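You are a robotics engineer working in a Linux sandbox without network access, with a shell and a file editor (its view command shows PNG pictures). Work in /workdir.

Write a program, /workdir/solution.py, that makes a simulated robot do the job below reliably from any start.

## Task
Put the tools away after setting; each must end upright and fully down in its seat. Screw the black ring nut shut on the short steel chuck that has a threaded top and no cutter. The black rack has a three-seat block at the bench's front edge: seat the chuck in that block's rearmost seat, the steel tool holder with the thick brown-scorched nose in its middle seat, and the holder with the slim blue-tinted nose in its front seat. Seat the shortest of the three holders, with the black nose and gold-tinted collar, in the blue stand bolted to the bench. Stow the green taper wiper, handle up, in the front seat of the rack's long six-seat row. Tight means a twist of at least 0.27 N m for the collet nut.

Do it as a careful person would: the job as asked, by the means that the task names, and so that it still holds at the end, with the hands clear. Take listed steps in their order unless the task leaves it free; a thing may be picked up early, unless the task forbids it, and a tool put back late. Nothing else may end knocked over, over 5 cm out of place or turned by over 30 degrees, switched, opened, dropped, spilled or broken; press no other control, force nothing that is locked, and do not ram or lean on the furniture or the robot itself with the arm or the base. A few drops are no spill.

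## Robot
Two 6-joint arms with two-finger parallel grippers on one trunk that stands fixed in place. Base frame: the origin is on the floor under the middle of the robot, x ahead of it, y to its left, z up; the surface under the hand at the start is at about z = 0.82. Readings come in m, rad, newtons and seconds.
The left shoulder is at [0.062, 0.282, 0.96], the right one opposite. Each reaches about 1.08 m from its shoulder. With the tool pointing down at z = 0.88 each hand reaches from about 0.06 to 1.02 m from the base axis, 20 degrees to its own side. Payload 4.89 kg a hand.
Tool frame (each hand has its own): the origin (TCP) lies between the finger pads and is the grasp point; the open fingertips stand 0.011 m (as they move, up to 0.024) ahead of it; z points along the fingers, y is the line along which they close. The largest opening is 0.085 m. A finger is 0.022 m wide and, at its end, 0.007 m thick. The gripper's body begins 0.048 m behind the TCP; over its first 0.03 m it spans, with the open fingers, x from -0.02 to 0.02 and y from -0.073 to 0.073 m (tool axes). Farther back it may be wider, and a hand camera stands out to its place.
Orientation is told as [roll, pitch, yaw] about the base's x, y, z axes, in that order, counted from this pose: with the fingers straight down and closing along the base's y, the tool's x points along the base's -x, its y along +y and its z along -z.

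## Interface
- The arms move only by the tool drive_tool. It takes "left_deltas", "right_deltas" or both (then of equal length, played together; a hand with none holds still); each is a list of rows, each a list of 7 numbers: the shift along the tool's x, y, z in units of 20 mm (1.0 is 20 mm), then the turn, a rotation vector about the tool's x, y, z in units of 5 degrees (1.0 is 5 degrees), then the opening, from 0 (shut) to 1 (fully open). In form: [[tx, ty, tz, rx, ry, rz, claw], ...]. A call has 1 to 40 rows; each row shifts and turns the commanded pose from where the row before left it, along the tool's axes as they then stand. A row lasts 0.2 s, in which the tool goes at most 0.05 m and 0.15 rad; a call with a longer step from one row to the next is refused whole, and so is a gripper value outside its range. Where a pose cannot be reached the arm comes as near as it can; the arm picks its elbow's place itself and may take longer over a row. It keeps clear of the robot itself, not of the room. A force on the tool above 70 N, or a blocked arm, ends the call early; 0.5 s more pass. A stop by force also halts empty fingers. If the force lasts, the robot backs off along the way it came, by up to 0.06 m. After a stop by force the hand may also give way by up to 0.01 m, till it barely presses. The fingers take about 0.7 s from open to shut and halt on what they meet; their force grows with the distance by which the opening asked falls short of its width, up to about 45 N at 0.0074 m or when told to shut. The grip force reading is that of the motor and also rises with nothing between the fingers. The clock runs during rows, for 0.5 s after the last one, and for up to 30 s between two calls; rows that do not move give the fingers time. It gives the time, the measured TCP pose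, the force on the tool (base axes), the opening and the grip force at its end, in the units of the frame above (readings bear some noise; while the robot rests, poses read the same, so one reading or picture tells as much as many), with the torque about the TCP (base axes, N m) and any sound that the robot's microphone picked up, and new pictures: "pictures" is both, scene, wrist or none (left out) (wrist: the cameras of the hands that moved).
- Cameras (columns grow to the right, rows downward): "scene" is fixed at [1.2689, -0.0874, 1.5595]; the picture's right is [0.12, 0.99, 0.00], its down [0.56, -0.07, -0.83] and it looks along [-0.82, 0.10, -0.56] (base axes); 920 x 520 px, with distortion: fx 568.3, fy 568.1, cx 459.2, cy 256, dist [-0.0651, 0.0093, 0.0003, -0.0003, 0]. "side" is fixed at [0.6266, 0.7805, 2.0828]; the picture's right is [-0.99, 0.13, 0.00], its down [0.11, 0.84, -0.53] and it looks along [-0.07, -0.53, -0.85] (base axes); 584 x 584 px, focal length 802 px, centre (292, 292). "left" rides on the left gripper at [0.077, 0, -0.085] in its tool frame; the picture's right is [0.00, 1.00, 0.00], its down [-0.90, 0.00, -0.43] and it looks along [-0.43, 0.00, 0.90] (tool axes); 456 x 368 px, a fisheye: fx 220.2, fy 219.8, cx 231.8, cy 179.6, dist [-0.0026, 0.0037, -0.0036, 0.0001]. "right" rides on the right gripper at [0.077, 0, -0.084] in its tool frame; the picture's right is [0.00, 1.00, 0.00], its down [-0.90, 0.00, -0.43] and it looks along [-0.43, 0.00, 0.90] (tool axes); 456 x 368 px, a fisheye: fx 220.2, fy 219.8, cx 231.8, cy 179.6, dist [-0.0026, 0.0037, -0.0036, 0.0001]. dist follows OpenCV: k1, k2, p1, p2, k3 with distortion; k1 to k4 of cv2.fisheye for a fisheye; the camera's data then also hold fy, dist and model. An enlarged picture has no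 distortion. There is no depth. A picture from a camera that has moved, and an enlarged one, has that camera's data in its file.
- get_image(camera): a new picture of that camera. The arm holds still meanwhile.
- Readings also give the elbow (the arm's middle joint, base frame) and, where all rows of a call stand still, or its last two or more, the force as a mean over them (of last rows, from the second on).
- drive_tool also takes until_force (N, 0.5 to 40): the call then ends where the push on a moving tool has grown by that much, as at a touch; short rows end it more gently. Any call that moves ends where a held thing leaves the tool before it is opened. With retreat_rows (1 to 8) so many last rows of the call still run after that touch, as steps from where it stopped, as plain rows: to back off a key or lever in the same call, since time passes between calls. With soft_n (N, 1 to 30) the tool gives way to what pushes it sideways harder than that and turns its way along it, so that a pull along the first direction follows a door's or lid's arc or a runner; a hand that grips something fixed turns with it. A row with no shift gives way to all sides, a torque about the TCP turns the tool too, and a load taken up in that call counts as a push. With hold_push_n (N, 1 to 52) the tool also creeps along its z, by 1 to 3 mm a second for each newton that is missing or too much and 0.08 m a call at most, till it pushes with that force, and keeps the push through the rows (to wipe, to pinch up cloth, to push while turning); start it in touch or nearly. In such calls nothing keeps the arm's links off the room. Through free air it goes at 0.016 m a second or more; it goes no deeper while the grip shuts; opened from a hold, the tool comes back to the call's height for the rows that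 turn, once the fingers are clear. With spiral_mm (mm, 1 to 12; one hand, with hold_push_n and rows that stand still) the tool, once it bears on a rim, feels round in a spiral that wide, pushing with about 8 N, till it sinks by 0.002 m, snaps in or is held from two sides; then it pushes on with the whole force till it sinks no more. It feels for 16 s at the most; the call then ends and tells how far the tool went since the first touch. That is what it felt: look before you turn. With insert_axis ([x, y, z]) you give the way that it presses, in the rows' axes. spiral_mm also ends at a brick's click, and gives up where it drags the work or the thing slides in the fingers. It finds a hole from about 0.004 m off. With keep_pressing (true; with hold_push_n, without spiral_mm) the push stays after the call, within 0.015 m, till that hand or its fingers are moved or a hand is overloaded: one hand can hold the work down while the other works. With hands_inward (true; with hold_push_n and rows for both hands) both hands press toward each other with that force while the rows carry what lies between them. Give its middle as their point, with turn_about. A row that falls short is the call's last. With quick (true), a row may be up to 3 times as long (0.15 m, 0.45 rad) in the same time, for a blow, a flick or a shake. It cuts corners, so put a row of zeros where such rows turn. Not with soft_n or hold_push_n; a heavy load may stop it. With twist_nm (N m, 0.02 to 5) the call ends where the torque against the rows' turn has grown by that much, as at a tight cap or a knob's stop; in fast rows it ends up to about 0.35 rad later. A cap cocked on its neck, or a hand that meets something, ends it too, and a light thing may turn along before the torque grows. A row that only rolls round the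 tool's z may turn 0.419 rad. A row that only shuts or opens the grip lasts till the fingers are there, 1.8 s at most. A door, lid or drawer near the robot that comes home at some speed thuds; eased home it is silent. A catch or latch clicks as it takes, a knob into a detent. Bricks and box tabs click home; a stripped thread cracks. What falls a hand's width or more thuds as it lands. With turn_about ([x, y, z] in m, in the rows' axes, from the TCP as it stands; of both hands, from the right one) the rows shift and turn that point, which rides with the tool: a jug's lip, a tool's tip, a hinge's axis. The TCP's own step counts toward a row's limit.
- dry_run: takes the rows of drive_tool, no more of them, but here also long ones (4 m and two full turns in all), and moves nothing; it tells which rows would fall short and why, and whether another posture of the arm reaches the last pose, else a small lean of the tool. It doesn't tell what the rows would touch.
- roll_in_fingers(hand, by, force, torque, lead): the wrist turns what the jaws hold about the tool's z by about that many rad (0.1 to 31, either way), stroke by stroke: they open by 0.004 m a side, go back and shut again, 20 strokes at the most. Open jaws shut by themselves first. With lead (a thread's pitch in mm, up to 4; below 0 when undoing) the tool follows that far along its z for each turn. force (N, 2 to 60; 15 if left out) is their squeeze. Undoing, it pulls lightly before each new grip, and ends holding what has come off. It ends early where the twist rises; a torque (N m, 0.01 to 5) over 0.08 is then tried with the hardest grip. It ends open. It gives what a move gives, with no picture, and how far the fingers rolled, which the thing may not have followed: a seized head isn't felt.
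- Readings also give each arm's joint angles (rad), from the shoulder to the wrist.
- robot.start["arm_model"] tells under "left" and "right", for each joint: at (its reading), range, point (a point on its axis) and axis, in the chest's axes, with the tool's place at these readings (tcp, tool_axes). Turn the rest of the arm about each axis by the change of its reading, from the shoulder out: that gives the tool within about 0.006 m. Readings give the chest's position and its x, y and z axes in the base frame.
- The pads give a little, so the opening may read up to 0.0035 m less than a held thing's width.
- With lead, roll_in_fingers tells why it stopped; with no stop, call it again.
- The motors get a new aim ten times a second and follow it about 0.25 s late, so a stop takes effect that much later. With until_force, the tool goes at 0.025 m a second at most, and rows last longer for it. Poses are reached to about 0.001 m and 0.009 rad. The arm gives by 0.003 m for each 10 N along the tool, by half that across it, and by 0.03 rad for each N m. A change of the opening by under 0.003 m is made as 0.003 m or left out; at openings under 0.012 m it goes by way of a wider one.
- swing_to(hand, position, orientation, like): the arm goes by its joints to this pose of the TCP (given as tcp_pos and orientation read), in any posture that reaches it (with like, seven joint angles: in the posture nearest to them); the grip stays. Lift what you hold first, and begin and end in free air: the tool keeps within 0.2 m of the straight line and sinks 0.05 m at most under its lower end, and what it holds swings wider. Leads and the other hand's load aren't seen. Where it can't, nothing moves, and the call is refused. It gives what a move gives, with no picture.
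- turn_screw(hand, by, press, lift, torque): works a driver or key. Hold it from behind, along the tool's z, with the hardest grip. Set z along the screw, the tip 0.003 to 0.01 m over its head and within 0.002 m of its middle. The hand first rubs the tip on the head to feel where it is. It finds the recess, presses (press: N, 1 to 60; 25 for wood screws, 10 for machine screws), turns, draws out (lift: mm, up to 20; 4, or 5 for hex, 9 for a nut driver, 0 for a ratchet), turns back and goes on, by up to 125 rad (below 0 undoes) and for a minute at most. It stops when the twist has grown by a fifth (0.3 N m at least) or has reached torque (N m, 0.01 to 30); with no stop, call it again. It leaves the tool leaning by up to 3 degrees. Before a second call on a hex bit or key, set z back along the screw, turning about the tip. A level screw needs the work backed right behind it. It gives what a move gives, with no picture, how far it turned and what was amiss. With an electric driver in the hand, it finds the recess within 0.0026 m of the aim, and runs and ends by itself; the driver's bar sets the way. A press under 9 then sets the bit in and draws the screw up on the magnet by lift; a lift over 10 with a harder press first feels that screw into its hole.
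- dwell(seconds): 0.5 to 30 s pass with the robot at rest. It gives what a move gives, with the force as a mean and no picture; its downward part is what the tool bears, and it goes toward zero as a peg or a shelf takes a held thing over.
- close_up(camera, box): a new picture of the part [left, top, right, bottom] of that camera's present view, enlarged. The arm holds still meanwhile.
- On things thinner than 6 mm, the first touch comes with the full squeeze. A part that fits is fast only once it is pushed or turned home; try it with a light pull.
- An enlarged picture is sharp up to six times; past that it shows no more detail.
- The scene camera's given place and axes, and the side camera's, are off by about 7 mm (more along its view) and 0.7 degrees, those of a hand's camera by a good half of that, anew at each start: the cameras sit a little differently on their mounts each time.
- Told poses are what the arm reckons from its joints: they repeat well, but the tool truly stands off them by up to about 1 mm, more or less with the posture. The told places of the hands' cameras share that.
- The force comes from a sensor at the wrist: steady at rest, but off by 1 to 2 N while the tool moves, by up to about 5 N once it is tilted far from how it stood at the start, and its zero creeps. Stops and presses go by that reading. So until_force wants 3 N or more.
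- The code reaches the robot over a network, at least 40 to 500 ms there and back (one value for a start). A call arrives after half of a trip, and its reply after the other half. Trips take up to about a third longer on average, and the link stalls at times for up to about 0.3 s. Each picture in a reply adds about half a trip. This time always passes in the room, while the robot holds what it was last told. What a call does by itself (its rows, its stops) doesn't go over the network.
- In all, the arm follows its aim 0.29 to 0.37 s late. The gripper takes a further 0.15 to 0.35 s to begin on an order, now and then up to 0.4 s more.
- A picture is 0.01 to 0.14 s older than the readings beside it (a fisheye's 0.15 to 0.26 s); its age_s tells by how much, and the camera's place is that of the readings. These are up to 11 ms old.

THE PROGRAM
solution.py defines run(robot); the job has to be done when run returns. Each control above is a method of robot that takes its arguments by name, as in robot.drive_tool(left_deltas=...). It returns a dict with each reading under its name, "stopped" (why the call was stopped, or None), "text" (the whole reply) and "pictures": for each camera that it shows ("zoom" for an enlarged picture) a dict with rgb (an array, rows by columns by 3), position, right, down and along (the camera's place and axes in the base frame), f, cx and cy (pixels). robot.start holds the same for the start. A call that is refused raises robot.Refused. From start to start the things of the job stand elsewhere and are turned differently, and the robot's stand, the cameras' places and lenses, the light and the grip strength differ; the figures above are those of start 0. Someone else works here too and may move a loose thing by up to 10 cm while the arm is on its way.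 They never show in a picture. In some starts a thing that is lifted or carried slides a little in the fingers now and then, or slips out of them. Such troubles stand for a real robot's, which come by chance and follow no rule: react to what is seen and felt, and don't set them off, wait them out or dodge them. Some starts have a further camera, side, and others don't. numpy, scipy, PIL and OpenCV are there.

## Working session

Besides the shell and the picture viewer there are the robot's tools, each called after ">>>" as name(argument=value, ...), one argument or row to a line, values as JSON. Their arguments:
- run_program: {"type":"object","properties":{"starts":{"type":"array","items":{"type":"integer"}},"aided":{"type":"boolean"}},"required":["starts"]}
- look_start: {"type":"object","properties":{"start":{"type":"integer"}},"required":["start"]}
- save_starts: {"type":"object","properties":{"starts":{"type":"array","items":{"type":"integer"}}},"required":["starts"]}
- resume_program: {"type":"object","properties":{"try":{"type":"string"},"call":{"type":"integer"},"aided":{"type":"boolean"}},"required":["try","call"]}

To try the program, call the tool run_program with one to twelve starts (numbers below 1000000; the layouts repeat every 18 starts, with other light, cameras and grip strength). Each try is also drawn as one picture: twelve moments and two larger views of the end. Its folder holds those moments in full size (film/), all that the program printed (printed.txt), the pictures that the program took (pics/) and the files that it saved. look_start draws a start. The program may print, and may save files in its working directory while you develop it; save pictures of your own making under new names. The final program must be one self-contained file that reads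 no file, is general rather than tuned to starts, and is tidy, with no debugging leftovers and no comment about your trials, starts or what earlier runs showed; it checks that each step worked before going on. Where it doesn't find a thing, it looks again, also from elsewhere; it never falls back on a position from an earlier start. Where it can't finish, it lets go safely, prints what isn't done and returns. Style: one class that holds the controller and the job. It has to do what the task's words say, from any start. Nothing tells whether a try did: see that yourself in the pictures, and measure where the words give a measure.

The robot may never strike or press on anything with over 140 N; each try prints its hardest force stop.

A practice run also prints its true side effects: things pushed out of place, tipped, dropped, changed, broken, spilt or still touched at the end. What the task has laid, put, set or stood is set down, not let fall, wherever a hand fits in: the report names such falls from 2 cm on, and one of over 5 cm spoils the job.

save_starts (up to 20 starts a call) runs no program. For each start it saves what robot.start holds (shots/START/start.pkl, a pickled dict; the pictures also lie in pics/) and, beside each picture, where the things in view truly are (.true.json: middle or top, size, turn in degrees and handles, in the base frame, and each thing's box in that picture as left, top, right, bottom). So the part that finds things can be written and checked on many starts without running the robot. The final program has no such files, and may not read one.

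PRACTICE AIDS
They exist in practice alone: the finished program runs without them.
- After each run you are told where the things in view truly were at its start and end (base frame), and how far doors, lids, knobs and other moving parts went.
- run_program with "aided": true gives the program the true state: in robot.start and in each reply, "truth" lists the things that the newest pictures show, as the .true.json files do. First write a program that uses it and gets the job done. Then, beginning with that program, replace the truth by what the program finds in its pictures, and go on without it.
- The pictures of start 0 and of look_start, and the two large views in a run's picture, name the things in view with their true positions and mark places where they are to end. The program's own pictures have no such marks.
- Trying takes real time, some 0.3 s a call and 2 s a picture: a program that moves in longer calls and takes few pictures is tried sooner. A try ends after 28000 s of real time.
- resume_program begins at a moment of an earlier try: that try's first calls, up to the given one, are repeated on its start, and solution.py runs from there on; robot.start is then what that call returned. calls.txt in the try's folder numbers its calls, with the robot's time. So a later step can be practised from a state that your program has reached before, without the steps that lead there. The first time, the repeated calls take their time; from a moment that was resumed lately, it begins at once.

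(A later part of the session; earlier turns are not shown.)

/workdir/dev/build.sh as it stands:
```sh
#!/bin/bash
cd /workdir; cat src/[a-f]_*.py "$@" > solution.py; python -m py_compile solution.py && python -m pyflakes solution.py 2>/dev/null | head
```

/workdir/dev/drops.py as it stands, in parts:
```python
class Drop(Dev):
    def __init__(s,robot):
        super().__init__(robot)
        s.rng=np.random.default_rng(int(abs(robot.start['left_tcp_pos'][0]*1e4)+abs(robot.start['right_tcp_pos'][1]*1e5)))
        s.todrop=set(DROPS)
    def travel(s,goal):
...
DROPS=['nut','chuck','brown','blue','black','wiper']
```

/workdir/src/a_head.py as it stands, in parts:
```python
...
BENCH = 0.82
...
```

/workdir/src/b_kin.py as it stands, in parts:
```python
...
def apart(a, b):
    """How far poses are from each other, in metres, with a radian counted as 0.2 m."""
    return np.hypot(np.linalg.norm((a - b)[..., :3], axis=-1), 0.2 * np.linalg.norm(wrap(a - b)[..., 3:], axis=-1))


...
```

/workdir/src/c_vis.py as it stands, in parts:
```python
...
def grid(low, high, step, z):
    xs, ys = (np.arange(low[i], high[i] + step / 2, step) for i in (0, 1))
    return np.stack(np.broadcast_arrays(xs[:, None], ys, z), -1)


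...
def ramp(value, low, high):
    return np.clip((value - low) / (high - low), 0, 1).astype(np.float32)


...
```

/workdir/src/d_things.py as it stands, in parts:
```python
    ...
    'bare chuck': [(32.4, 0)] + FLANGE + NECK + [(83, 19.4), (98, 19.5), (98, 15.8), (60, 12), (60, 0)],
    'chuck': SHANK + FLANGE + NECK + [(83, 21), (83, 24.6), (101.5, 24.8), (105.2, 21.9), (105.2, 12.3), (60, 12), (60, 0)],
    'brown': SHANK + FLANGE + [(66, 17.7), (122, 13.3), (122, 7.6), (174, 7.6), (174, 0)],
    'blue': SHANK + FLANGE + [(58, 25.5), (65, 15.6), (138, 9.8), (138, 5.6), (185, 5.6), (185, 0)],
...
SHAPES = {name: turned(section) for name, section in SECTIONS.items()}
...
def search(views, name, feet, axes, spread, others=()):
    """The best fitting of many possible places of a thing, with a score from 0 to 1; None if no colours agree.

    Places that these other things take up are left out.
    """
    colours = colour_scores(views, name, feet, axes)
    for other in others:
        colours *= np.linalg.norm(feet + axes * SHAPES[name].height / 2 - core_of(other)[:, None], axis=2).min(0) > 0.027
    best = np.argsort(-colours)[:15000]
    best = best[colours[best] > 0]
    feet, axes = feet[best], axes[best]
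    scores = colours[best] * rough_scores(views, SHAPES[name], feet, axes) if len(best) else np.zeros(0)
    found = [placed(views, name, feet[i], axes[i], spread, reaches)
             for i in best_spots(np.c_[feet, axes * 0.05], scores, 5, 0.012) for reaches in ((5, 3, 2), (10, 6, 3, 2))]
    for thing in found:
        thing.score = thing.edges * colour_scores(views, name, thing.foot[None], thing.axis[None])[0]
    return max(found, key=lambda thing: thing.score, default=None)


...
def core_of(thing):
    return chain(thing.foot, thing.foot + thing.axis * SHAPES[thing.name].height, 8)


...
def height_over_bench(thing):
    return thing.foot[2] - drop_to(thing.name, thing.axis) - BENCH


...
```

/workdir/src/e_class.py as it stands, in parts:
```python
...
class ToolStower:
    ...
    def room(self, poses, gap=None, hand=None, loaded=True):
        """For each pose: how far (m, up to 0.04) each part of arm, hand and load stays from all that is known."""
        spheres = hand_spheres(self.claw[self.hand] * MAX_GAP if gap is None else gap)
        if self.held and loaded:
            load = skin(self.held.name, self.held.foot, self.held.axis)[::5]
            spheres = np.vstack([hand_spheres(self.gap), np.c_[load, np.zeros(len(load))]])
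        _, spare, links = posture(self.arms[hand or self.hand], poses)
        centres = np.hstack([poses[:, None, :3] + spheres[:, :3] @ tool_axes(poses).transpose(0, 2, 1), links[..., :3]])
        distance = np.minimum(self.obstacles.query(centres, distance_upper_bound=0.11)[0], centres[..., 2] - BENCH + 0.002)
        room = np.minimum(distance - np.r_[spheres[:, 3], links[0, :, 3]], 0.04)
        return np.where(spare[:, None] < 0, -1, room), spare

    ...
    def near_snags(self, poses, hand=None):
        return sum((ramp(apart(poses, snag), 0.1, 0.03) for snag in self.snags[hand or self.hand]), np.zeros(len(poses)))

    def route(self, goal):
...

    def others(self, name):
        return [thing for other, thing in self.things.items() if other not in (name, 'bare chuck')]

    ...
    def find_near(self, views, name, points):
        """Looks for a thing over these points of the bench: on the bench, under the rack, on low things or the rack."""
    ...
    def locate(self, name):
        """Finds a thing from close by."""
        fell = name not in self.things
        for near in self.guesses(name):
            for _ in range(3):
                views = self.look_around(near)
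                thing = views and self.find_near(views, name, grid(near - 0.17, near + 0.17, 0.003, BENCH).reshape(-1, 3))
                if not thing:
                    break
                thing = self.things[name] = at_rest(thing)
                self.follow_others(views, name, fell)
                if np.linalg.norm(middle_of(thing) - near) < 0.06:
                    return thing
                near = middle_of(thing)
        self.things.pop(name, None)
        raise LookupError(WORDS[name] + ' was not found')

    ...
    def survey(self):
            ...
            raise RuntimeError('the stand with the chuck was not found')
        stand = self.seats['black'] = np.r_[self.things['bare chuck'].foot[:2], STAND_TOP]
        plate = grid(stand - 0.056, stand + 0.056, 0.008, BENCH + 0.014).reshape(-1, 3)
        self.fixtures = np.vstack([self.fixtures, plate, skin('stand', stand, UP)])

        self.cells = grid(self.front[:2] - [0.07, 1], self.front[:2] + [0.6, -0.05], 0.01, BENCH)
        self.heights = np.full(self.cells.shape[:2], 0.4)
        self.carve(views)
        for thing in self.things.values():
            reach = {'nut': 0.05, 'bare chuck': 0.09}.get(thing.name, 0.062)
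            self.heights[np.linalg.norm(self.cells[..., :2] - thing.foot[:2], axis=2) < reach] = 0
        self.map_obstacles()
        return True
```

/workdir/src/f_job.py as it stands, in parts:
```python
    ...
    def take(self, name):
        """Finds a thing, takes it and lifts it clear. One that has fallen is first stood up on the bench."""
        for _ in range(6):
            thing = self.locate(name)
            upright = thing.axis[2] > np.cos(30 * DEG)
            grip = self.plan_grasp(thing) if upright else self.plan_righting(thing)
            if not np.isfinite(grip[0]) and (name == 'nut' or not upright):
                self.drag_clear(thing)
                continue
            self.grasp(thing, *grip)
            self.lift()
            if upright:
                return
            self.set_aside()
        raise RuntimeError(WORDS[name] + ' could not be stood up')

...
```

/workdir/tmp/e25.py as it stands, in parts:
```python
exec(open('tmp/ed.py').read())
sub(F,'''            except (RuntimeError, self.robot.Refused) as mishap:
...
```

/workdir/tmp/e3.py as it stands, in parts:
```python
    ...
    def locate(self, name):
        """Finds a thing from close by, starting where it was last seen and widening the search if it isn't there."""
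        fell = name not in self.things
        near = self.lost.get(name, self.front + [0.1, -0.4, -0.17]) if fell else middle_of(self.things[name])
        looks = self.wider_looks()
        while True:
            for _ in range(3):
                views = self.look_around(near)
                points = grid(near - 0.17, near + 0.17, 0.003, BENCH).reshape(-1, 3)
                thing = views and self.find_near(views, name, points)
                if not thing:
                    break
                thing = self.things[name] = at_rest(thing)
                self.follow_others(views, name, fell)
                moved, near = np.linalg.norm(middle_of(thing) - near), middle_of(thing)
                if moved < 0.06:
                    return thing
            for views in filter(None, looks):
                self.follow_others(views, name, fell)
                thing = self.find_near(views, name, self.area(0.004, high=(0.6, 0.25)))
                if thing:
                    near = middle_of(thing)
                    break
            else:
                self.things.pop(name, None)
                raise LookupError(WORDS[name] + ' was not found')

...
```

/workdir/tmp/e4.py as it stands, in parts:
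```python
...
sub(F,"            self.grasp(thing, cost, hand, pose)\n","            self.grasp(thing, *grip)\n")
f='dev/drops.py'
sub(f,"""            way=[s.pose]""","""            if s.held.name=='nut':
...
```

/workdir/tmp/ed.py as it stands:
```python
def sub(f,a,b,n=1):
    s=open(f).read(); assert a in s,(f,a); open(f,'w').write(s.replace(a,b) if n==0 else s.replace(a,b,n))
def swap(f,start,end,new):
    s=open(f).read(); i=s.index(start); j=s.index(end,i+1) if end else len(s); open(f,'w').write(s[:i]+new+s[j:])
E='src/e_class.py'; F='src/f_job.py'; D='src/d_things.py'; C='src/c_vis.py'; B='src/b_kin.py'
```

```bash
cd /workdir; cat > tmp/e26.py <<'E'
exec(open('tmp/ed.py').read())
sub(D,"(105.2, 21.9), (105.2, 12.3), (60, 12), (60, 0)],","(105.2, 21.9), (105.2, 12.3),\n                                      (60, 12), (60, 0)],")
sub(D,"""    for other in others:
        colours *= np.linalg.norm(feet + axes * SHAPES[name].height / 2 - core_of(other)[:, None], axis=2).min(0) > 0.027
""","""    middles = feet + axes * SHAPES[name].height / 2
    for other in others:
        colours *= np.linalg.norm(middles - core_of(other)[:, None], axis=2).min(0) > 0.027
""")
sub(E,"""        distance = np.minimum(self.obstacles.query(centres, distance_upper_bound=0.11)[0], centres[..., 2] - BENCH + 0.002)
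""","""        distance = self.obstacles.query(centres, distance_upper_bound=0.11)[0]
        distance = np.minimum(distance, centres[..., 2] - BENCH + 0.002)
""")
sub(E,"""        return sum((ramp(apart(poses, snag), 0.1, 0.03) for snag in self.snags[hand or self.hand]), np.zeros(len(poses)))
""","""        snags = np.reshape(self.snags[hand or self.hand], (-1, 1, 6))
        return ramp(apart(poses, snags), 0.1, 0.03).sum(0)
""")
sub(E,"""                thing = views and self.find_near(views, name, grid(near - 0.17, near + 0.17, 0.003, BENCH).reshape(-1, 3))
                if not thing:
                    break
""","""                points = grid(near - 0.17, near + 0.17, 0.003, BENCH).reshape(-1, 3)
                thing = views and self.find_near(views, name, points)
                if not thing:
                    break
                if fell and name not in self.lost:
                    self.not_clutter(thing)
""")
sub(E,"""        for thing in self.things.values():
            reach = {'nut': 0.05, 'bare chuck': 0.09}.get(thing.name, 0.062)
            self.heights[np.linalg.norm(self.cells[..., :2] - thing.foot[:2], axis=2) < reach] = 0
""","""        for thing in self.things.values():
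            self.not_clutter(thing)
""")
sub(E,"""    def others(self, name):""","""    def not_clutter(self, thing):
        \"\"\"Takes one of the job's things out of the map of clutter.\"\"\"
        reach = {'nut': 0.05, 'bare chuck': 0.09}.get(thing.name, 0.062)
        self.heights[np.linalg.norm(self.cells[..., :2] - thing.foot[:2], axis=2) < reach] = 0

    def others(self, name):""")
sub(F,"and (name == 'nut' or not upright):","and (height_over_bench(thing) < 0.005 or not upright):")
sub('dev/drops.py',"s.todrop=set(DROPS)","s.todrop=set(s.rng.permutation(DROPS)[:3])")
E
python tmp/e26.py; dev/build.sh dev/hooks.py dev/drops.py; awk 'length>120{print FILENAME": "FNR": "length": "$0}' src/*.py
```

```text
(no output)
```

>>> run_program(
  starts=[0,1,4,5,6,8,10,11,13,14],
  aided=true,
)

```text
start 0: the program ran to its end; ended at 1200 s after 542 calls; force stops 0; side effects: taper wiper was dropped, not set down; picture: runs/021_start0/film.png
truly, at the start (base frame, m): collet chuck middle [0.72, 0.12, 0.882], turned -90.0 degrees; taper wiper middle [0.467, 0.138, 0.873], turned 21.0 degrees; rack seat 7 top [0.47, 0.455, 1.008], turned -90.0 degrees; rack seat 3 top [0.654, 0.317, 1.008], turned -90.0 degrees; tool holder middle [0.523, -0.378, 0.907], turned 161.0 degrees; rack seat 2 top [0.549, 0.311, 1.008], turned -90.0 degrees; tool holder middle [0.513, -0.161, 0.912], turned 80.0 degrees; rack seat 1 top [0.462, 0.303, 1.008], turned -90.0 degrees; tool holder middle [0.546, 0.008, 0.897], turned 134.0 degrees; assembly stand top [0.72, 0.12, 0.832], turned -90.0 degrees
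truly, at the end (base frame, m): collet chuck middle [0.653, 0.317, 1.057], turned -85.0 degrees; taper wiper middle [0.635, 0.204, 0.85], turned 100.0 degrees; rack seat 7 top [0.47, 0.455, 1.008], turned -90.0 degrees; rack seat 3 top [0.654, 0.317, 1.008], turned -90.0 degrees; tool holder middle [0.549, 0.311, 1.095], turned -99.0 degrees; rack seat 2 top [0.549, 0.311, 1.008], turned -90.0 degrees; tool holder middle [0.463, 0.303, 1.1], turned 139.0 degrees; rack seat 1 top [0.462, 0.303, 1.008], turned -90.0 degrees; tool holder middle [0.72, 0.119, 0.91], turned 47.0 degrees; assembly stand top [0.72, 0.12, 0.832], turned -90.0 degrees
truly, parts that move: bench scale tare button slides from 0 (shut) to 2 (open) mm: -0 at the start, -0 to -0 on the way, -0 at the end
Not done: seating the taper wiper (the hand met something on its way to the taper wiper).
#63 DROP nut; T0.50; #217 DROP black; black@90; #275 taper wiper has moved; wiper moved 0.09; #297 DROP wiper; wiper@89; drag; wiper@90; #330 hand met something on its way to taper wiper; wiper@90; #348 hand met something on its way to taper wiper; wiper@90; #366 hand met something on its way to taper wiper; wiper@90; #384 hand met something on its way to taper wiper; wiper@90; #402 hand met something on its way to taper wiper; wiper@90; #420 hand met something on its way to taper wiper; wiper@90; #438 hand met something on its way to taper wiper; wiper@90; #456 hand met something on its way to taper wiper; wiper@90; #474 hand met something on its way to taper wiper; wiper@90; #492 hand met something on its way to taper wiper; wiper@90; #510 hand met something on its way to taper wiper; wiper@90; #528 hand met something on its way to taper wiper

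start 1: the program ran to its end; ended at 1227 s after 562 calls; force stops 6, the hardest at 118 N; side effects: holder was dropped, not set down; holder was dropped, not set down; picture: runs/021_start1/film.png
truly, at the start (base frame, m): collet chuck middle [0.72, 0.02, 0.882], turned -90.0 degrees; taper wiper middle [0.615, 0.004, 0.873], turned 161.0 degrees; rack seat 7 top [0.47, 0.355, 1.008], turned -90.0 degrees; rack seat 3 top [0.654, 0.217, 1.008], turned -90.0 degrees; tool holder middle [0.523, -0.465, 0.907], turned 117.0 degrees; rack seat 2 top [0.549, 0.211, 1.008], turned -90.0 degrees; tool holder middle [0.506, -0.244, 0.912], turned -88.0 degrees; rack seat 1 top [0.462, 0.203, 1.008], turned -90.0 degrees; tool holder middle [0.495, -0.11, 0.897], turned -90.0 degrees; assembly stand top [0.72, 0.02, 0.832], turned -90.0 degrees
truly, at the end (base frame, m): collet chuck middle [0.655, 0.217, 1.057], turned -108.0 degrees; taper wiper middle [0.47, 0.355, 1.064], turned -179.0 degrees; rack seat 7 top [0.47, 0.355, 1.008], turned -90.0 degrees; rack seat 3 top [0.654, 0.217, 1.008], turned -90.0 degrees; tool holder middle [0.549, 0.211, 1.095], turned -143.0 degrees; rack seat 2 top [0.549, 0.211, 1.008], turned -90.0 degrees; tool holder middle [0.462, 0.203, 1.1], turned -16.0 degrees; rack seat 1 top [0.462, 0.203, 1.008], turned -90.0 degrees; tool holder middle [0.532, -0.249, 0.852], turned -4.0 degrees; assembly stand top [0.72, 0.02, 0.832], turned -90.0 degrees
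truly, parts that move: bench scale tare button slides from 0 (shut) to 2 (open) mm: -0 at the start, -0 to -0 on the way, -0 at the end
Not done: seating the black-nosed holder (the arm got stuck on its way).
T0.45; #106 DROP chuck; #166 DROP blue; blue@91; #206 blue-nosed holder slipped; blue@91; #269 DROP black; black@69; #294 black-nosed holder has moved; black@88; #325 black-nosed holder has moved; #391 arm got stuck on its way; #409 arm got stuck on its way; #431 arm got stuck on its way; #438 arm got stuck on its way; #445 arm got stuck on its way; #489 arm got stuck on its way; #494 arm got stuck on its way; #500 arm got stuck on its way; #505 arm got stuck on its way; #510 arm got stuck on its way; #518 arm got stuck on its way; wiper moved 0.04

start 4: the program ran to its end; ended at 673 s after 334 calls; force stops 0; side effects: tube tipped; tube was pushed out of place; picture: runs/021_start4/film.png
truly, at the start (base frame, m): collet chuck middle [0.77, 0.07, 0.882], turned -90.0 degrees; taper wiper middle [0.537, 0.096, 0.873], turned -161.0 degrees; rack seat 7 top [0.52, 0.405, 1.008], turned -90.0 degrees; rack seat 3 top [0.704, 0.267, 1.008], turned -90.0 degrees; tool holder middle [0.57, -0.419, 0.907], turned -68.0 degrees; rack seat 2 top [0.599, 0.261, 1.008], turned -90.0 degrees; tool holder middle [0.559, -0.175, 0.912], turned -69.0 degrees; rack seat 1 top [0.512, 0.253, 1.008], turned -90.0 degrees; tool holder middle [0.562, -0.079, 0.897], turned 164.0 degrees; assembly stand top [0.77, 0.07, 0.832], turned -90.0 degrees
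truly, at the end (base frame, m): collet chuck middle [0.703, 0.267, 1.057], turned -80.0 degrees; taper wiper middle [0.52, 0.405, 1.064], turned -155.0 degrees; rack seat 7 top [0.52, 0.405, 1.008], turned -90.0 degrees; rack seat 3 top [0.704, 0.267, 1.008], turned -90.0 degrees; tool holder middle [0.599, 0.261, 1.095], turned -37.0 degrees; rack seat 2 top [0.599, 0.261, 1.008], turned -90.0 degrees; tool holder middle [0.513, 0.253, 1.1], turned -31.0 degrees; rack seat 1 top [0.512, 0.253, 1.008], turned -90.0 degrees; tool holder middle [0.77, 0.07, 0.91], turned 158.0 degrees; assembly stand top [0.77, 0.07, 0.832], turned -90.0 degrees
truly, parts that move: measure button slides from 0 (shut) to 4 (open) mm: -0 at the start, -0 to -0 on the way, -0 at the end
All is put away.
T0.48; #125 DROP brown; brown@90; #165 brown-nosed holder slipped; #205 DROP blue; blue@90; #270 DROP black; wiper moved 0.03

start 5: the program ran to its end; ended at 678 s after 322 calls; force stops 0; side effects: collet was pushed out of place; picture: runs/021_start5/film.png
truly, at the start (base frame, m): collet chuck middle [0.77, 0.07, 0.882], turned -90.0 degrees; taper wiper middle [0.539, 0.07, 0.873], turned -6.0 degrees; rack seat 7 top [0.52, 0.405, 1.008], turned -90.0 degrees; rack seat 3 top [0.704, 0.267, 1.008], turned -90.0 degrees; tool holder middle [0.557, -0.393, 0.907], turned 169.0 degrees; rack seat 2 top [0.599, 0.261, 1.008], turned -90.0 degrees; tool holder middle [0.585, -0.175, 0.912], turned 12.0 degrees; rack seat 1 top [0.512, 0.253, 1.008], turned -90.0 degrees; tool holder middle [0.599, -0.079, 0.897], turned 177.0 degrees; assembly stand top [0.77, 0.07, 0.832], turned -90.0 degrees
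truly, at the end (base frame, m): collet chuck middle [0.77, 0.07, 0.882], turned -90.0 degrees; taper wiper middle [0.52, 0.405, 1.064], turned -5.0 degrees; rack seat 7 top [0.52, 0.405, 1.008], turned -90.0 degrees; rack seat 3 top [0.704, 0.267, 1.008], turned -90.0 degrees; tool holder middle [0.599, 0.261, 1.095], turned -121.0 degrees; rack seat 2 top [0.599, 0.261, 1.008], turned -90.0 degrees; tool holder middle [0.513, 0.254, 1.1], turned 73.0 degrees; rack seat 1 top [0.512, 0.253, 1.008], turned -90.0 degrees; tool holder middle [0.599, -0.079, 0.897], turned 177.0 degrees; assembly stand top [0.77, 0.07, 0.832], turned -90.0 degrees
truly, parts that move: measure button slides from 0 (shut) to 4 (open) mm: -0 at the start, -0 to -0 on the way, -0 at the end
Not done: screwing the nut shut (no room to grip the collet nut).
Not done: seating the chuck (its nut is not shut).
Not done: seating the black-nosed holder (its seat is taken by the chuck).
#63 DROP nut; nut@180; drag; #79 no room to grip collet nut; nut@180; drag; #89 no room to grip collet nut; nut@180; drag; #99 no room to grip collet nut; nut@180; drag; #109 no room to grip collet nut; nut@180; drag; #119 no room to grip collet nut; nut@180; drag; #129 no room to grip collet nut; nut@180; drag; #139 no room to grip collet nut; nut@180; drag; #149 no room to grip collet nut; nut@180; drag; #159 no room to grip collet nut; nut@180; drag; #169 no room to grip collet nut; nut@180; drag; #179 no room to grip collet nut; nut@180; drag; #189 no room to grip collet nut; nut@180; drag; #199 no room to grip collet nut; #217 DROP brown; brown@90; #287 its seat is taken by chuck

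start 6: the program ran to its end; ended at 965 s after 458 calls; force stops 0; side effects: holder was dropped, not set down; chuck/cap was dropped, not set down; taper wiper was dropped, not set down; picture: runs/021_start6/film.png
truly, at the start (base frame, m): collet chuck middle [0.77, 0.07, 0.882], turned -90.0 degrees; taper wiper middle [0.545, 0.037, 0.873], turned 70.0 degrees; rack seat 7 top [0.52, 0.405, 1.008], turned -90.0 degrees; rack seat 3 top [0.704, 0.267, 1.008], turned -90.0 degrees; tool holder middle [0.563, -0.372, 0.907], turned -168.0 degrees; rack seat 2 top [0.599, 0.261, 1.008], turned -90.0 degrees; tool holder middle [0.582, -0.167, 0.912], turned -20.0 degrees; rack seat 1 top [0.512, 0.253, 1.008], turned -90.0 degrees; tool holder middle [0.556, -0.067, 0.897], turned 99.0 degrees; assembly stand top [0.77, 0.07, 0.832], turned -90.0 degrees; collet nut middle [0.67, -0.15, 0.831], turned -90.0 degrees; tube cap middle [0.75, -0.27, 0.906], turned -90.0 degrees
truly, at the end (base frame, m): collet chuck middle [0.703, 0.267, 1.057], turned -93.0 degrees; taper wiper middle [0.52, 0.404, 1.064], turned 61.0 degrees; rack seat 7 top [0.52, 0.405, 1.008], turned -90.0 degrees; rack seat 3 top [0.704, 0.267, 1.008], turned -90.0 degrees; tool holder middle [0.599, 0.262, 1.095], turned -43.0 degrees; rack seat 2 top [0.599, 0.261, 1.008], turned -90.0 degrees; tool holder middle [0.513, 0.253, 1.1], turned 40.0 degrees; rack seat 1 top [0.512, 0.253, 1.008], turned -90.0 degrees; tool holder middle [0.77, 0.07, 0.91], turned 98.0 degrees; assembly stand top [0.77, 0.07, 0.832], turned -90.0 degrees
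truly, parts that move: measure button slides from 0 (shut) to 4 (open) mm: -0 at the start, -0 to -0 on the way, -0 at the end; runout button slides from 0 (shut) to 4 (open) mm: -0 at the start, -0 to -0 on the way, -0 at the end
All is put away.
#63 DROP nut; nut@180; nut@90; T0.43; #200 brown-nosed holder slid; #218 brown-nosed holder slid; #235 DROP brown; brown@90; brown moved 0.02; #279 brown-nosed holder slipped; #375 DROP wiper; wiper@102; wiper@102

start 8: the program ran to its end; ended at 1235 s after 534 calls; force stops 0; side effects: chuck/cap was dropped, not set down; holder was dropped, not set down; picture: runs/021_start8/film.png
truly, at the start (base frame, m): collet chuck middle [0.77, 0.07, 0.882], turned -90.0 degrees; taper wiper middle [0.505, 0.082, 0.873], turned -140.0 degrees; rack seat 7 top [0.52, 0.405, 1.008], turned -90.0 degrees; rack seat 3 top [0.704, 0.267, 1.008], turned -90.0 degrees; tool holder middle [0.582, -0.286, 0.907], turned 110.0 degrees; rack seat 2 top [0.599, 0.261, 1.008], turned -90.0 degrees; tool holder middle [0.57, -0.17, 0.912], turned -176.0 degrees; rack seat 1 top [0.512, 0.253, 1.008], turned -90.0 degrees; tool holder middle [0.576, -0.076, 0.897], turned -10.0 degrees; assembly stand top [0.77, 0.07, 0.832], turned -90.0 degrees
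truly, at the end (base frame, m): collet chuck middle [0.705, 0.266, 1.057], turned -122.0 degrees; taper wiper middle [0.52, 0.405, 1.064], turned -119.0 degrees; rack seat 7 top [0.52, 0.405, 1.008], turned -90.0 degrees; rack seat 3 top [0.704, 0.267, 1.008], turned -90.0 degrees; tool holder middle [0.599, 0.261, 1.095], turned 169.0 degrees; rack seat 2 top [0.599, 0.261, 1.008], turned -90.0 degrees; tool holder middle [0.513, 0.253, 1.1], turned -71.0 degrees; rack seat 1 top [0.512, 0.253, 1.008], turned -90.0 degrees; tool holder middle [0.771, 0.07, 0.91], turned -106.0 degrees; assembly stand top [0.77, 0.07, 0.832], turned -90.0 degrees
All is put away.
#63 DROP nut; nut@180; #85 collet nut slipped; nut@180; drag; nut@180; #121 arm got stuck on its way; nut@180; nut@90; T0.47; #238 chuck slipped; chuck@91; chuck@89; #355 DROP blue; blue@84; #429 DROP black; black@90; #450 black-nosed holder slipped; black@90

start 10: the program ran to its end; ended at 791 s after 360 calls; force stops 0; side effects: chuck/cap was dropped, not set down; holder was dropped, not set down; picture: runs/021_start10/film.png
truly, at the start (base frame, m): collet chuck middle [0.77, 0.07, 0.882], turned -90.0 degrees; taper wiper middle [0.472, 0.047, 0.873], turned -160.0 degrees; rack seat 7 top [0.52, 0.405, 1.008], turned -90.0 degrees; rack seat 3 top [0.704, 0.267, 1.008], turned -90.0 degrees; tool holder middle [0.574, -0.359, 0.907], turned 108.0 degrees; rack seat 2 top [0.599, 0.261, 1.008], turned -90.0 degrees; tool holder middle [0.572, -0.183, 0.912], turned 57.0 degrees; rack seat 1 top [0.512, 0.253, 1.008], turned -90.0 degrees; tool holder middle [0.62, -0.049, 0.897], turned -136.0 degrees; assembly stand top [0.77, 0.07, 0.832], turned -90.0 degrees
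truly, at the end (base frame, m): collet chuck middle [0.703, 0.267, 1.057], turned 68.0 degrees; taper wiper middle [0.52, 0.405, 1.064], turned -150.0 degrees; rack seat 7 top [0.52, 0.405, 1.008], turned -90.0 degrees; rack seat 3 top [0.704, 0.267, 1.008], turned -90.0 degrees; tool holder middle [0.599, 0.261, 1.095], turned -110.0 degrees; rack seat 2 top [0.599, 0.261, 1.008], turned -90.0 degrees; tool holder middle [0.512, 0.253, 1.1], turned 117.0 degrees; rack seat 1 top [0.512, 0.253, 1.008], turned -90.0 degrees; tool holder middle [0.771, 0.071, 0.91], turned -169.0 degrees; assembly stand top [0.77, 0.07, 0.832], turned -90.0 degrees
truly, parts that move: measure button slides from 0 (shut) to 4 (open) mm: -0 at the start, -0 to -0 on the way, -0 at the end; runout button slides from 0 (shut) to 4 (open) mm: -0 at the start, -0 to -0 on the way, -0 at the end
All is put away.
T0.49; #102 DROP chuck; chuck@90; chuck@90; brown moved 0.02; #200 DROP brown; brown@102; #296 DROP black

start 11: the program ran to its end; ended at 855 s after 399 calls; force stops 0; side effects: none; picture: runs/021_start11/film.png
truly, at the start (base frame, m): collet chuck middle [0.77, 0.07, 0.882], turned -90.0 degrees; taper wiper middle [0.626, 0.04, 0.873], turned -117.0 degrees; rack seat 7 top [0.52, 0.405, 1.008], turned -90.0 degrees; rack seat 3 top [0.704, 0.267, 1.008], turned -90.0 degrees; tool holder middle [0.57, -0.405, 0.907], turned 85.0 degrees; rack seat 2 top [0.599, 0.261, 1.008], turned -90.0 degrees; tool holder middle [0.569, -0.158, 0.912], turned 138.0 degrees; rack seat 1 top [0.512, 0.253, 1.008], turned -90.0 degrees; tool holder middle [0.527, -0.043, 0.897], turned -177.0 degrees; assembly stand top [0.77, 0.07, 0.832], turned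 -90.0 degrees
truly, at the end (base frame, m): collet chuck middle [0.704, 0.267, 1.057], turned -165.0 degrees; taper wiper middle [0.52, 0.405, 1.064], turned -98.0 degrees; rack seat 7 top [0.52, 0.405, 1.008], turned -90.0 degrees; rack seat 3 top [0.704, 0.267, 1.008], turned -90.0 degrees; tool holder middle [0.599, 0.261, 1.095], turned 175.0 degrees; rack seat 2 top [0.599, 0.261, 1.008], turned -90.0 degrees; tool holder middle [0.512, 0.253, 1.1], turned -162.0 degrees; rack seat 1 top [0.512, 0.253, 1.008], turned -90.0 degrees; tool holder middle [0.77, 0.071, 0.91], turned -179.0 degrees; assembly stand top [0.77, 0.07, 0.832], turned -90.0 degrees
All is put away.
#62 DROP nut; nut@180; nut@90; T0.45; #165 DROP chuck; chuck@90; chuck@90; #293 DROP black; black@91; black@90

start 13: the program ran to its end; ended at 703 s after 348 calls; force stops 0; side effects: taper wiper on the floor; picture: runs/021_start13/film.png
truly, at the start (base frame, m): collet chuck middle [0.72, 0.12, 0.882], turned -90.0 degrees; taper wiper middle [0.435, 0.091, 0.873], turned 160.0 degrees; rack seat 7 top [0.47, 0.455, 1.008], turned -90.0 degrees; rack seat 3 top [0.654, 0.317, 1.008], turned -90.0 degrees; tool holder middle [0.532, -0.368, 0.907], turned 164.0 degrees; rack seat 2 top [0.549, 0.311, 1.008], turned -90.0 degrees; tool holder middle [0.519, -0.125, 0.912], turned -124.0 degrees; rack seat 1 top [0.462, 0.303, 1.008], turned -90.0 degrees; tool holder middle [0.561, 0.0, 0.897], turned 139.0 degrees; assembly stand top [0.72, 0.12, 0.832], turned -90.0 degrees; tube cap middle [0.7, -0.22, 0.906], turned -90.0 degrees; collet nut middle [0.62, -0.1, 0.831], turned -90.0 degrees; end mill tube middle [0.7, -0.22, 0.866], turned -90.0 degrees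; 12 mm end mill middle [0.72, -0.099, 0.869], turned -50.0 degrees
truly, at the end (base frame, m): collet chuck middle [0.654, 0.317, 1.057], turned -83.0 degrees; taper wiper middle [0.502, -0.12, 0.035], turned -68.0 degrees; rack seat 7 top [0.47, 0.455, 1.008], turned -90.0 degrees; rack seat 3 top [0.654, 0.317, 1.008], turned -90.0 degrees; tool holder middle [0.549, 0.311, 1.095], turned -97.0 degrees; rack seat 2 top [0.549, 0.311, 1.008], turned -90.0 degrees; tool holder middle [0.462, 0.303, 1.1], turned 20.0 degrees; rack seat 1 top [0.462, 0.303, 1.008], turned -90.0 degrees; tool holder middle [0.72, 0.119, 0.91], turned 138.0 degrees; assembly stand top [0.72, 0.12, 0.832], turned -90.0 degrees
Not done: seating the taper wiper (the taper wiper was not found).
T0.41; #143 DROP blue; blue@90; #177 blue-nosed holder slipped; #197 blue-nosed holder slid; #237 DROP black; #282 DROP wiper; LOST wiper [0.502, -0.12, 0.035]; #335 taper wiper was not found

start 14: the program ran to its end; ended at 767 s after 367 calls; force stops 0; side effects: holder was dropped, not set down; holder was dropped, not set down; picture: runs/021_start14/film.png
truly, at the start (base frame, m): collet chuck middle [0.72, 0.07, 0.882], turned -90.0 degrees; taper wiper middle [0.423, 0.074, 0.873], turned 126.0 degrees; rack seat 7 top [0.47, 0.405, 1.008], turned -90.0 degrees; rack seat 3 top [0.654, 0.267, 1.008], turned -90.0 degrees; tool holder middle [0.513, -0.399, 0.907], turned -165.0 degrees; rack seat 2 top [0.549, 0.261, 1.008], turned -90.0 degrees; tool holder middle [0.505, -0.195, 0.912], turned 11.0 degrees; rack seat 1 top [0.462, 0.253, 1.008], turned -90.0 degrees; tool holder middle [0.542, -0.061, 0.897], turned 128.0 degrees; assembly stand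 top [0.72, 0.07, 0.832], turned -90.0 degrees
truly, at the end (base frame, m): collet chuck middle [0.655, 0.266, 1.057], turned -98.0 degrees; taper wiper middle [0.471, 0.405, 1.064], turned 126.0 degrees; rack seat 7 top [0.47, 0.405, 1.008], turned -90.0 degrees; rack seat 3 top [0.654, 0.267, 1.008], turned -90.0 degrees; tool holder middle [0.55, 0.261, 1.095], turned -55.0 degrees; rack seat 2 top [0.549, 0.261, 1.008], turned -90.0 degrees; tool holder middle [0.461, 0.253, 1.1], turned 115.0 degrees; rack seat 1 top [0.462, 0.253, 1.008], turned -90.0 degrees; tool holder middle [0.72, 0.07, 0.91], turned 127.0 degrees; assembly stand top [0.72, 0.07, 0.832], turned -90.0 degrees
All is put away.
#62 DROP nut; nut@180; nut@89; T0.48; #199 brown-nosed holder slid; #216 DROP brown; #255 DROP blue; blue@91
```

```bash
cd /workdir; awk '/#269 MISHAP/,/#450 /' runs/021_start1/log.txt | grep -v "look_from\|look_around<" | cut -c1-235 | awk 'NR<22 || /MISHAP|located|stopped|held|#3[78][0-9] |#39[0-5]/'
```

```text
#269 MISHAP DROP black
   #271 t549 r 1  [0.5782, -0.0616, 1.0085] [  0.1 -44.9 -10.3] F [0.3, -0.8, -0.7] T [0.1, -0.01, 0.03] gap 0.0496 0.1 
   #272 t551 r 7  [0.5272, -0.048, 1.0538] [  0.2 -19.9 -15.6] F [0.1, -0.4, -1.3] T [0.04, -0.04, -0.02] gap 0.0496 0.0 
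   #274 t555 r 15  [0.5283, -0.1522, 1.0313] [ -0.4 -35.2  59.9] F [-0.6, -0.3, 0.9] T [-0.02, -0.02, -0.06] gap 0.0496 0.2 
   #276 t560 r 1  [0.5283, -0.1522, 1.0312] [ -0.4 -35.2  59.8] F [-0.9, -0.2, 0.7] T [-0.01, -0.05, -0.09] gap 0.0851 0.0 
   #277 t563 r 15  [0.5645, -0.0272, 1.2092] [0.2 0.3 0.3] F [-0.4, -0.8, 0.1] T [0.09, -0.05, -0.02] gap 0.0851 0.1 
   #279 t566 r 8  [0.6021, -0.227, 1.2103] [-0.1  0.2 -0.2] F [-0.2, -0.3, 0.5] T [0.04, -0.02, 0.0] gap 0.0851 0.1 
   #281 t568 r 9  [0.5836, -0.4573, 1.2097] [ 0.  -0.1 -0.1] F [0.1, 0.1, 0.3] T [-0.03, 0.03, -0.01] gap 0.0851 0.0 
   #283 t571 r 8  [0.393, -0.3758, 1.209] [  0.  -20.3  -0.2] F [0.3, -0.4, -1.1] T [0.06, 0.0, -0.02] gap 0.0851 0.0 
   #285 t574 r 11  [0.3918, -0.0769, 1.2094] [ -0.1 -20.1   0.3] F [0.8, -0.4, -0.2] T [0.06, 0.1, -0.01] gap 0.0851 0.1 
   #287 t609 r 19  [0.699, 0.0998, 1.1999] [  0.6 -50.   96.6] F [-0.6, -0.7, 2.6] T [-0.24, -0.09, -0.06] gap 0.0851 0.0 
   #289 t612 r 10  [0.5806, 0.1373, 1.2004] [  0.2 -50.3  47. ] F [-0.5, -1.1, 0.1] T [0.09, -0.02, 0.02] gap 0.0851 0.1 
#290 located black [0.622 0.247 1.058] [ 0.821 -0.449  0.353] 0.25 err [153.3 461.  233.2] tilt 69.3 true 90
   #291 t621 r 21  [0.2989, -0.5182, 1.2722] [ 0.1  0.  -0.1] F [0.4, -0.4, 0.3] T [0.04, 0.07, -0.03] gap 0.0851 0.1 
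   #292 t622 l 1  [0.3494, 0.5783, 1.3316] [0.2 0.  0.2] F [-0.1, 0.0, 0.2] T [-0.01, 0.0, 0.01] gap 0.0851 0.1 
   #293 t626 l 16  [0.6886, 0.2129, 1.1781] [ -1.3  16.2 -29.3] F [0.1, 0.4, 0.2] T [-0.12, 0.01, 0.03] gap 0.0851 0.1 
#294 look 91 recheck<recheck
#294 recheck FAILED black err [153.3 461.  233.2] tilt 69.3 true 90
#294 MISHAP the black-nosed holder has moved
   #296 t629 l 1  [0.6886, 0.2129, 1.1781] [ -1.3  16.2 -29.2] F [0.0, 0.7, 0.3] T [-0.15, -0.01, 0.03] gap 0.0851 0.1 
   #297 t633 l 16  [0.352, 0.581, 1.3307] [ 0.2  0.  -0.4] F [0.4, -0.6, 0.0] T [0.08, 0.05, 0.0] gap 0.0851 0.0 
#321 located black [0.62  0.225 1.069] [0.999 0.037 0.027] 0.24 err [165.1 477.2 218.6] tilt 88.5 true 90
#325 MISHAP the black-nosed holder has moved
   #370 t863 r 7  [0.8428, 0.0334, 1.2297] [ -0.3 -49.9  59.1] F [-0.6, -0.2, 1.4] T [-0.11, 0.03, -0.06] gap 0.0851 0.0 
   #372 t871 r 11  [0.6307, 0.044, 0.9981] [  0.4 -50.1  69. ] F [-0.5, -0.8, 1.9] T [-0.11, 0.06, -0.04] gap 0.0851 0.1 
   #374 t874 r 10  [0.7557, 0.0538, 0.9989] [ -0.3 -49.9 119.4] F [0.6, -1.3, 2.7] T [-0.17, -0.09, 0.0] gap 0.0851 0.1 
   #376 t887 r 1  [0.7558, 0.0537, 0.9988] [ -0.3 -49.9 119.4] F [0.2, -1.3, 2.5] T [-0.15, -0.11, -0.04] gap 0.0851 0.1 
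   #377 t892 r 22  [0.6635, -0.4964, 1.2111] [ -0.1 -19.9   0.1] F [0.2, 0.1, -0.5] T [-0.01, 0.03, -0.04] gap 0.0851 0.0 
   #379 t895 r 10  [0.7144, -0.2168, 1.2091] [ -0.1 -19.9   0.2] F [0.6, 0.1, -0.7] T [-0.02, 0.06, -0.04] gap 0.0851 0.1 
   #381 t897 r 9  [0.6847, 0.0035, 1.21] [  0.2 -25.1  -0.6] F [-0.1, 0.2, -0.4] T [-0.03, -0.03, -0.05] gap 0.0851 0.1 
   #383 t900 r 7  [0.5639, -0.0978, 1.2093] [ -0.3 -40.1   0.5] F [-0.4, -0.9, -0.4] T [0.12, -0.04, 0.03] gap 0.0851 0.1 
   #385 t932 r 13  [0.4661, 0.2794, 1.2306] [  0.2 -49.8   1.4] F [-0.1, -0.4, -0.7] T [0.06, -0.07, 0.01] gap 0.0851 0.0 
   #386 t933 r 4  [0.4663, 0.2794, 1.1895] [  0.2 -49.8   1.4] F [0.2, -1.1, -0.6] T [0.13, -0.03, 0.08] gap 0.0851 0.0 
   #388 t935 r 5  [0.4661, 0.2794, 1.2315] [  0.2 -49.7   1.4] F [-0.6, -0.8, -0.7] T [0.11, -0.13, 0.03] gap 0.0851 0.0 
   #389 t936 r 1  [0.4662, 0.2796, 1.2057] [  0.3 -49.8   1.3] F [-0.2, -1.3, -0.9] T [0.15, -0.1, 0.1] gap 0.0851 0.0 
   #390 t937 r 1  [0.4669, 0.2797, 1.1787] [  0.3 -49.8   1.3] F [-0.3, -0.3, -0.3] T [0.04, -0.05, 0.0] gap 0.0851 0.0 
   #391 t938 r 1  [0.4665, 0.2798, 1.1648] [  0.3 -49.8   1.3] F [0.6, -0.7, -0.9] T [0.09, -0.02, 0.03] gap 0.0851 0.1 
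#391 MISHAP the arm got stuck on its way
   #393 t940 r 1  [0.4664, 0.2798, 1.1647] [  0.2 -49.8   1.4] F [0.2, -0.3, -1.4] T [0.06, -0.11, -0.01] gap 0.0851 0.2 
   #394 t941 r 7  [0.4518, 0.2786, 1.1771] [  0.2 -49.8   1.4] F [0.3, -0.7, -0.5] T [0.08, -0.01, 0.02] gap 0.0851 0.0 
   #395 t942 r 1  [0.4649, 0.2794, 1.1666] [  0.2 -49.7   1.4] F [0.4, -1.1, -0.9] T [0.12, -0.03, 0.08] gap 0.0851 0.0 
#409 MISHAP the arm got stuck on its way
   #428 t980 r 12  [0.4812, 0.267, 1.145] [  0.  -50.4   9.8] F [-3.0, 3.2, -0.9] T [0.1, -0.06, -0.18] gap 0.076 0.2 stopped in row 4 (right hand): the force on the tool passed its limit at 93 N (the reading
#431 MISHAP the arm got stuck on its way
#438 MISHAP the arm got stuck on its way
#445 MISHAP the arm got stuck on its way
```

View /workdir/runs/021_start1/film.png

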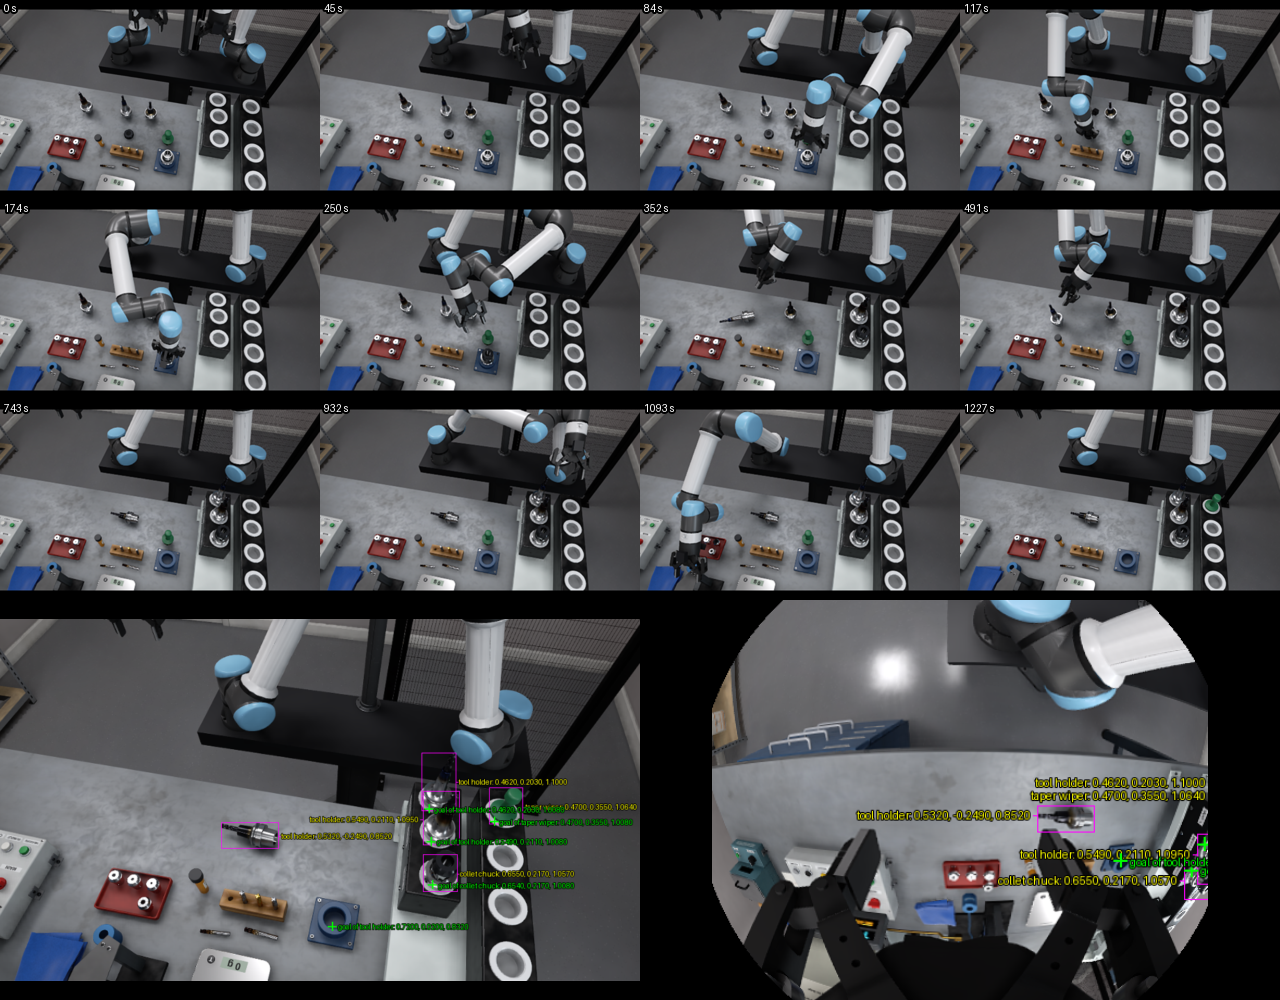

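```bash
cd /workdir; ls; ls src dev tmp | head -120; wc -l src/*.py; ls runs | tail -30
```

```text
__pycache__
dev
pics
runs
shots
solution.py
src
start0
tmp
dev:
base.py
build.sh
collect.py
collect2.py
collect_base.py
drops.py
ds.py
dsm.py
e1.py
e2.py
e3.py
e4.py
e5.py
e6.py
hooks.py
mont.py
resume.py
shapefit.py
st0.py
x1.py

src:
a_head.py
b_kin.py
c_vis.py
d_things.py
e_class.py
f_job.py

tmp:
a1.py
a2.py
a3.py
a4.py
a5.py
a6.py
a7.py
a8.py
b1.py
b10.py
b11.py
b12.py
b2.py
b3.py
b4.py
b5.py
b6.py
b7.py
b8.py
b9.py
c1.pkl
c1.py
c10.py
c11.py
c2.pkl
c2.py
c3.py
c4.py
c5.py
c6.py
c6a.txt
c6b.txt
c7.py
c8.py
c9.py
e1.py
e2.py
e20.py
e21.py
e22.py
e23.py
e24.py
e25.py
e26.py
e3.py
e4.py
ed.py
inhand.py
lying.pkl
m.png
m2.png
mounts.pkl
mv.py
o.png
ov.py
r.py
rect.py
scene0.png
scene1.png
scene2.png
src_bak017
src_old
t1.py
t2.py
t3.py
t4.py
t5.py
t6.py
t7.py
t8.py
t9.py
   15 src/a_head.py
  115 src/b_kin.py
  278 src/c_vis.py
  222 src/d_things.py
  500 src/e_class.py
  452 src/f_job.py
 1582 total
017_start12
017_start13
017_start2
017_start3
017_start7
017_start9
018_start2
019_start2
020_start18
020_start25
020_start27
020_start28
020_start29
020_start31
020_start32
020_start33
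020_start34
020_start35
020_start36
020_start37
021_start0
021_start1
021_start10
021_start11
021_start13
021_start14
021_start4
021_start5
021_start6
021_start8
```

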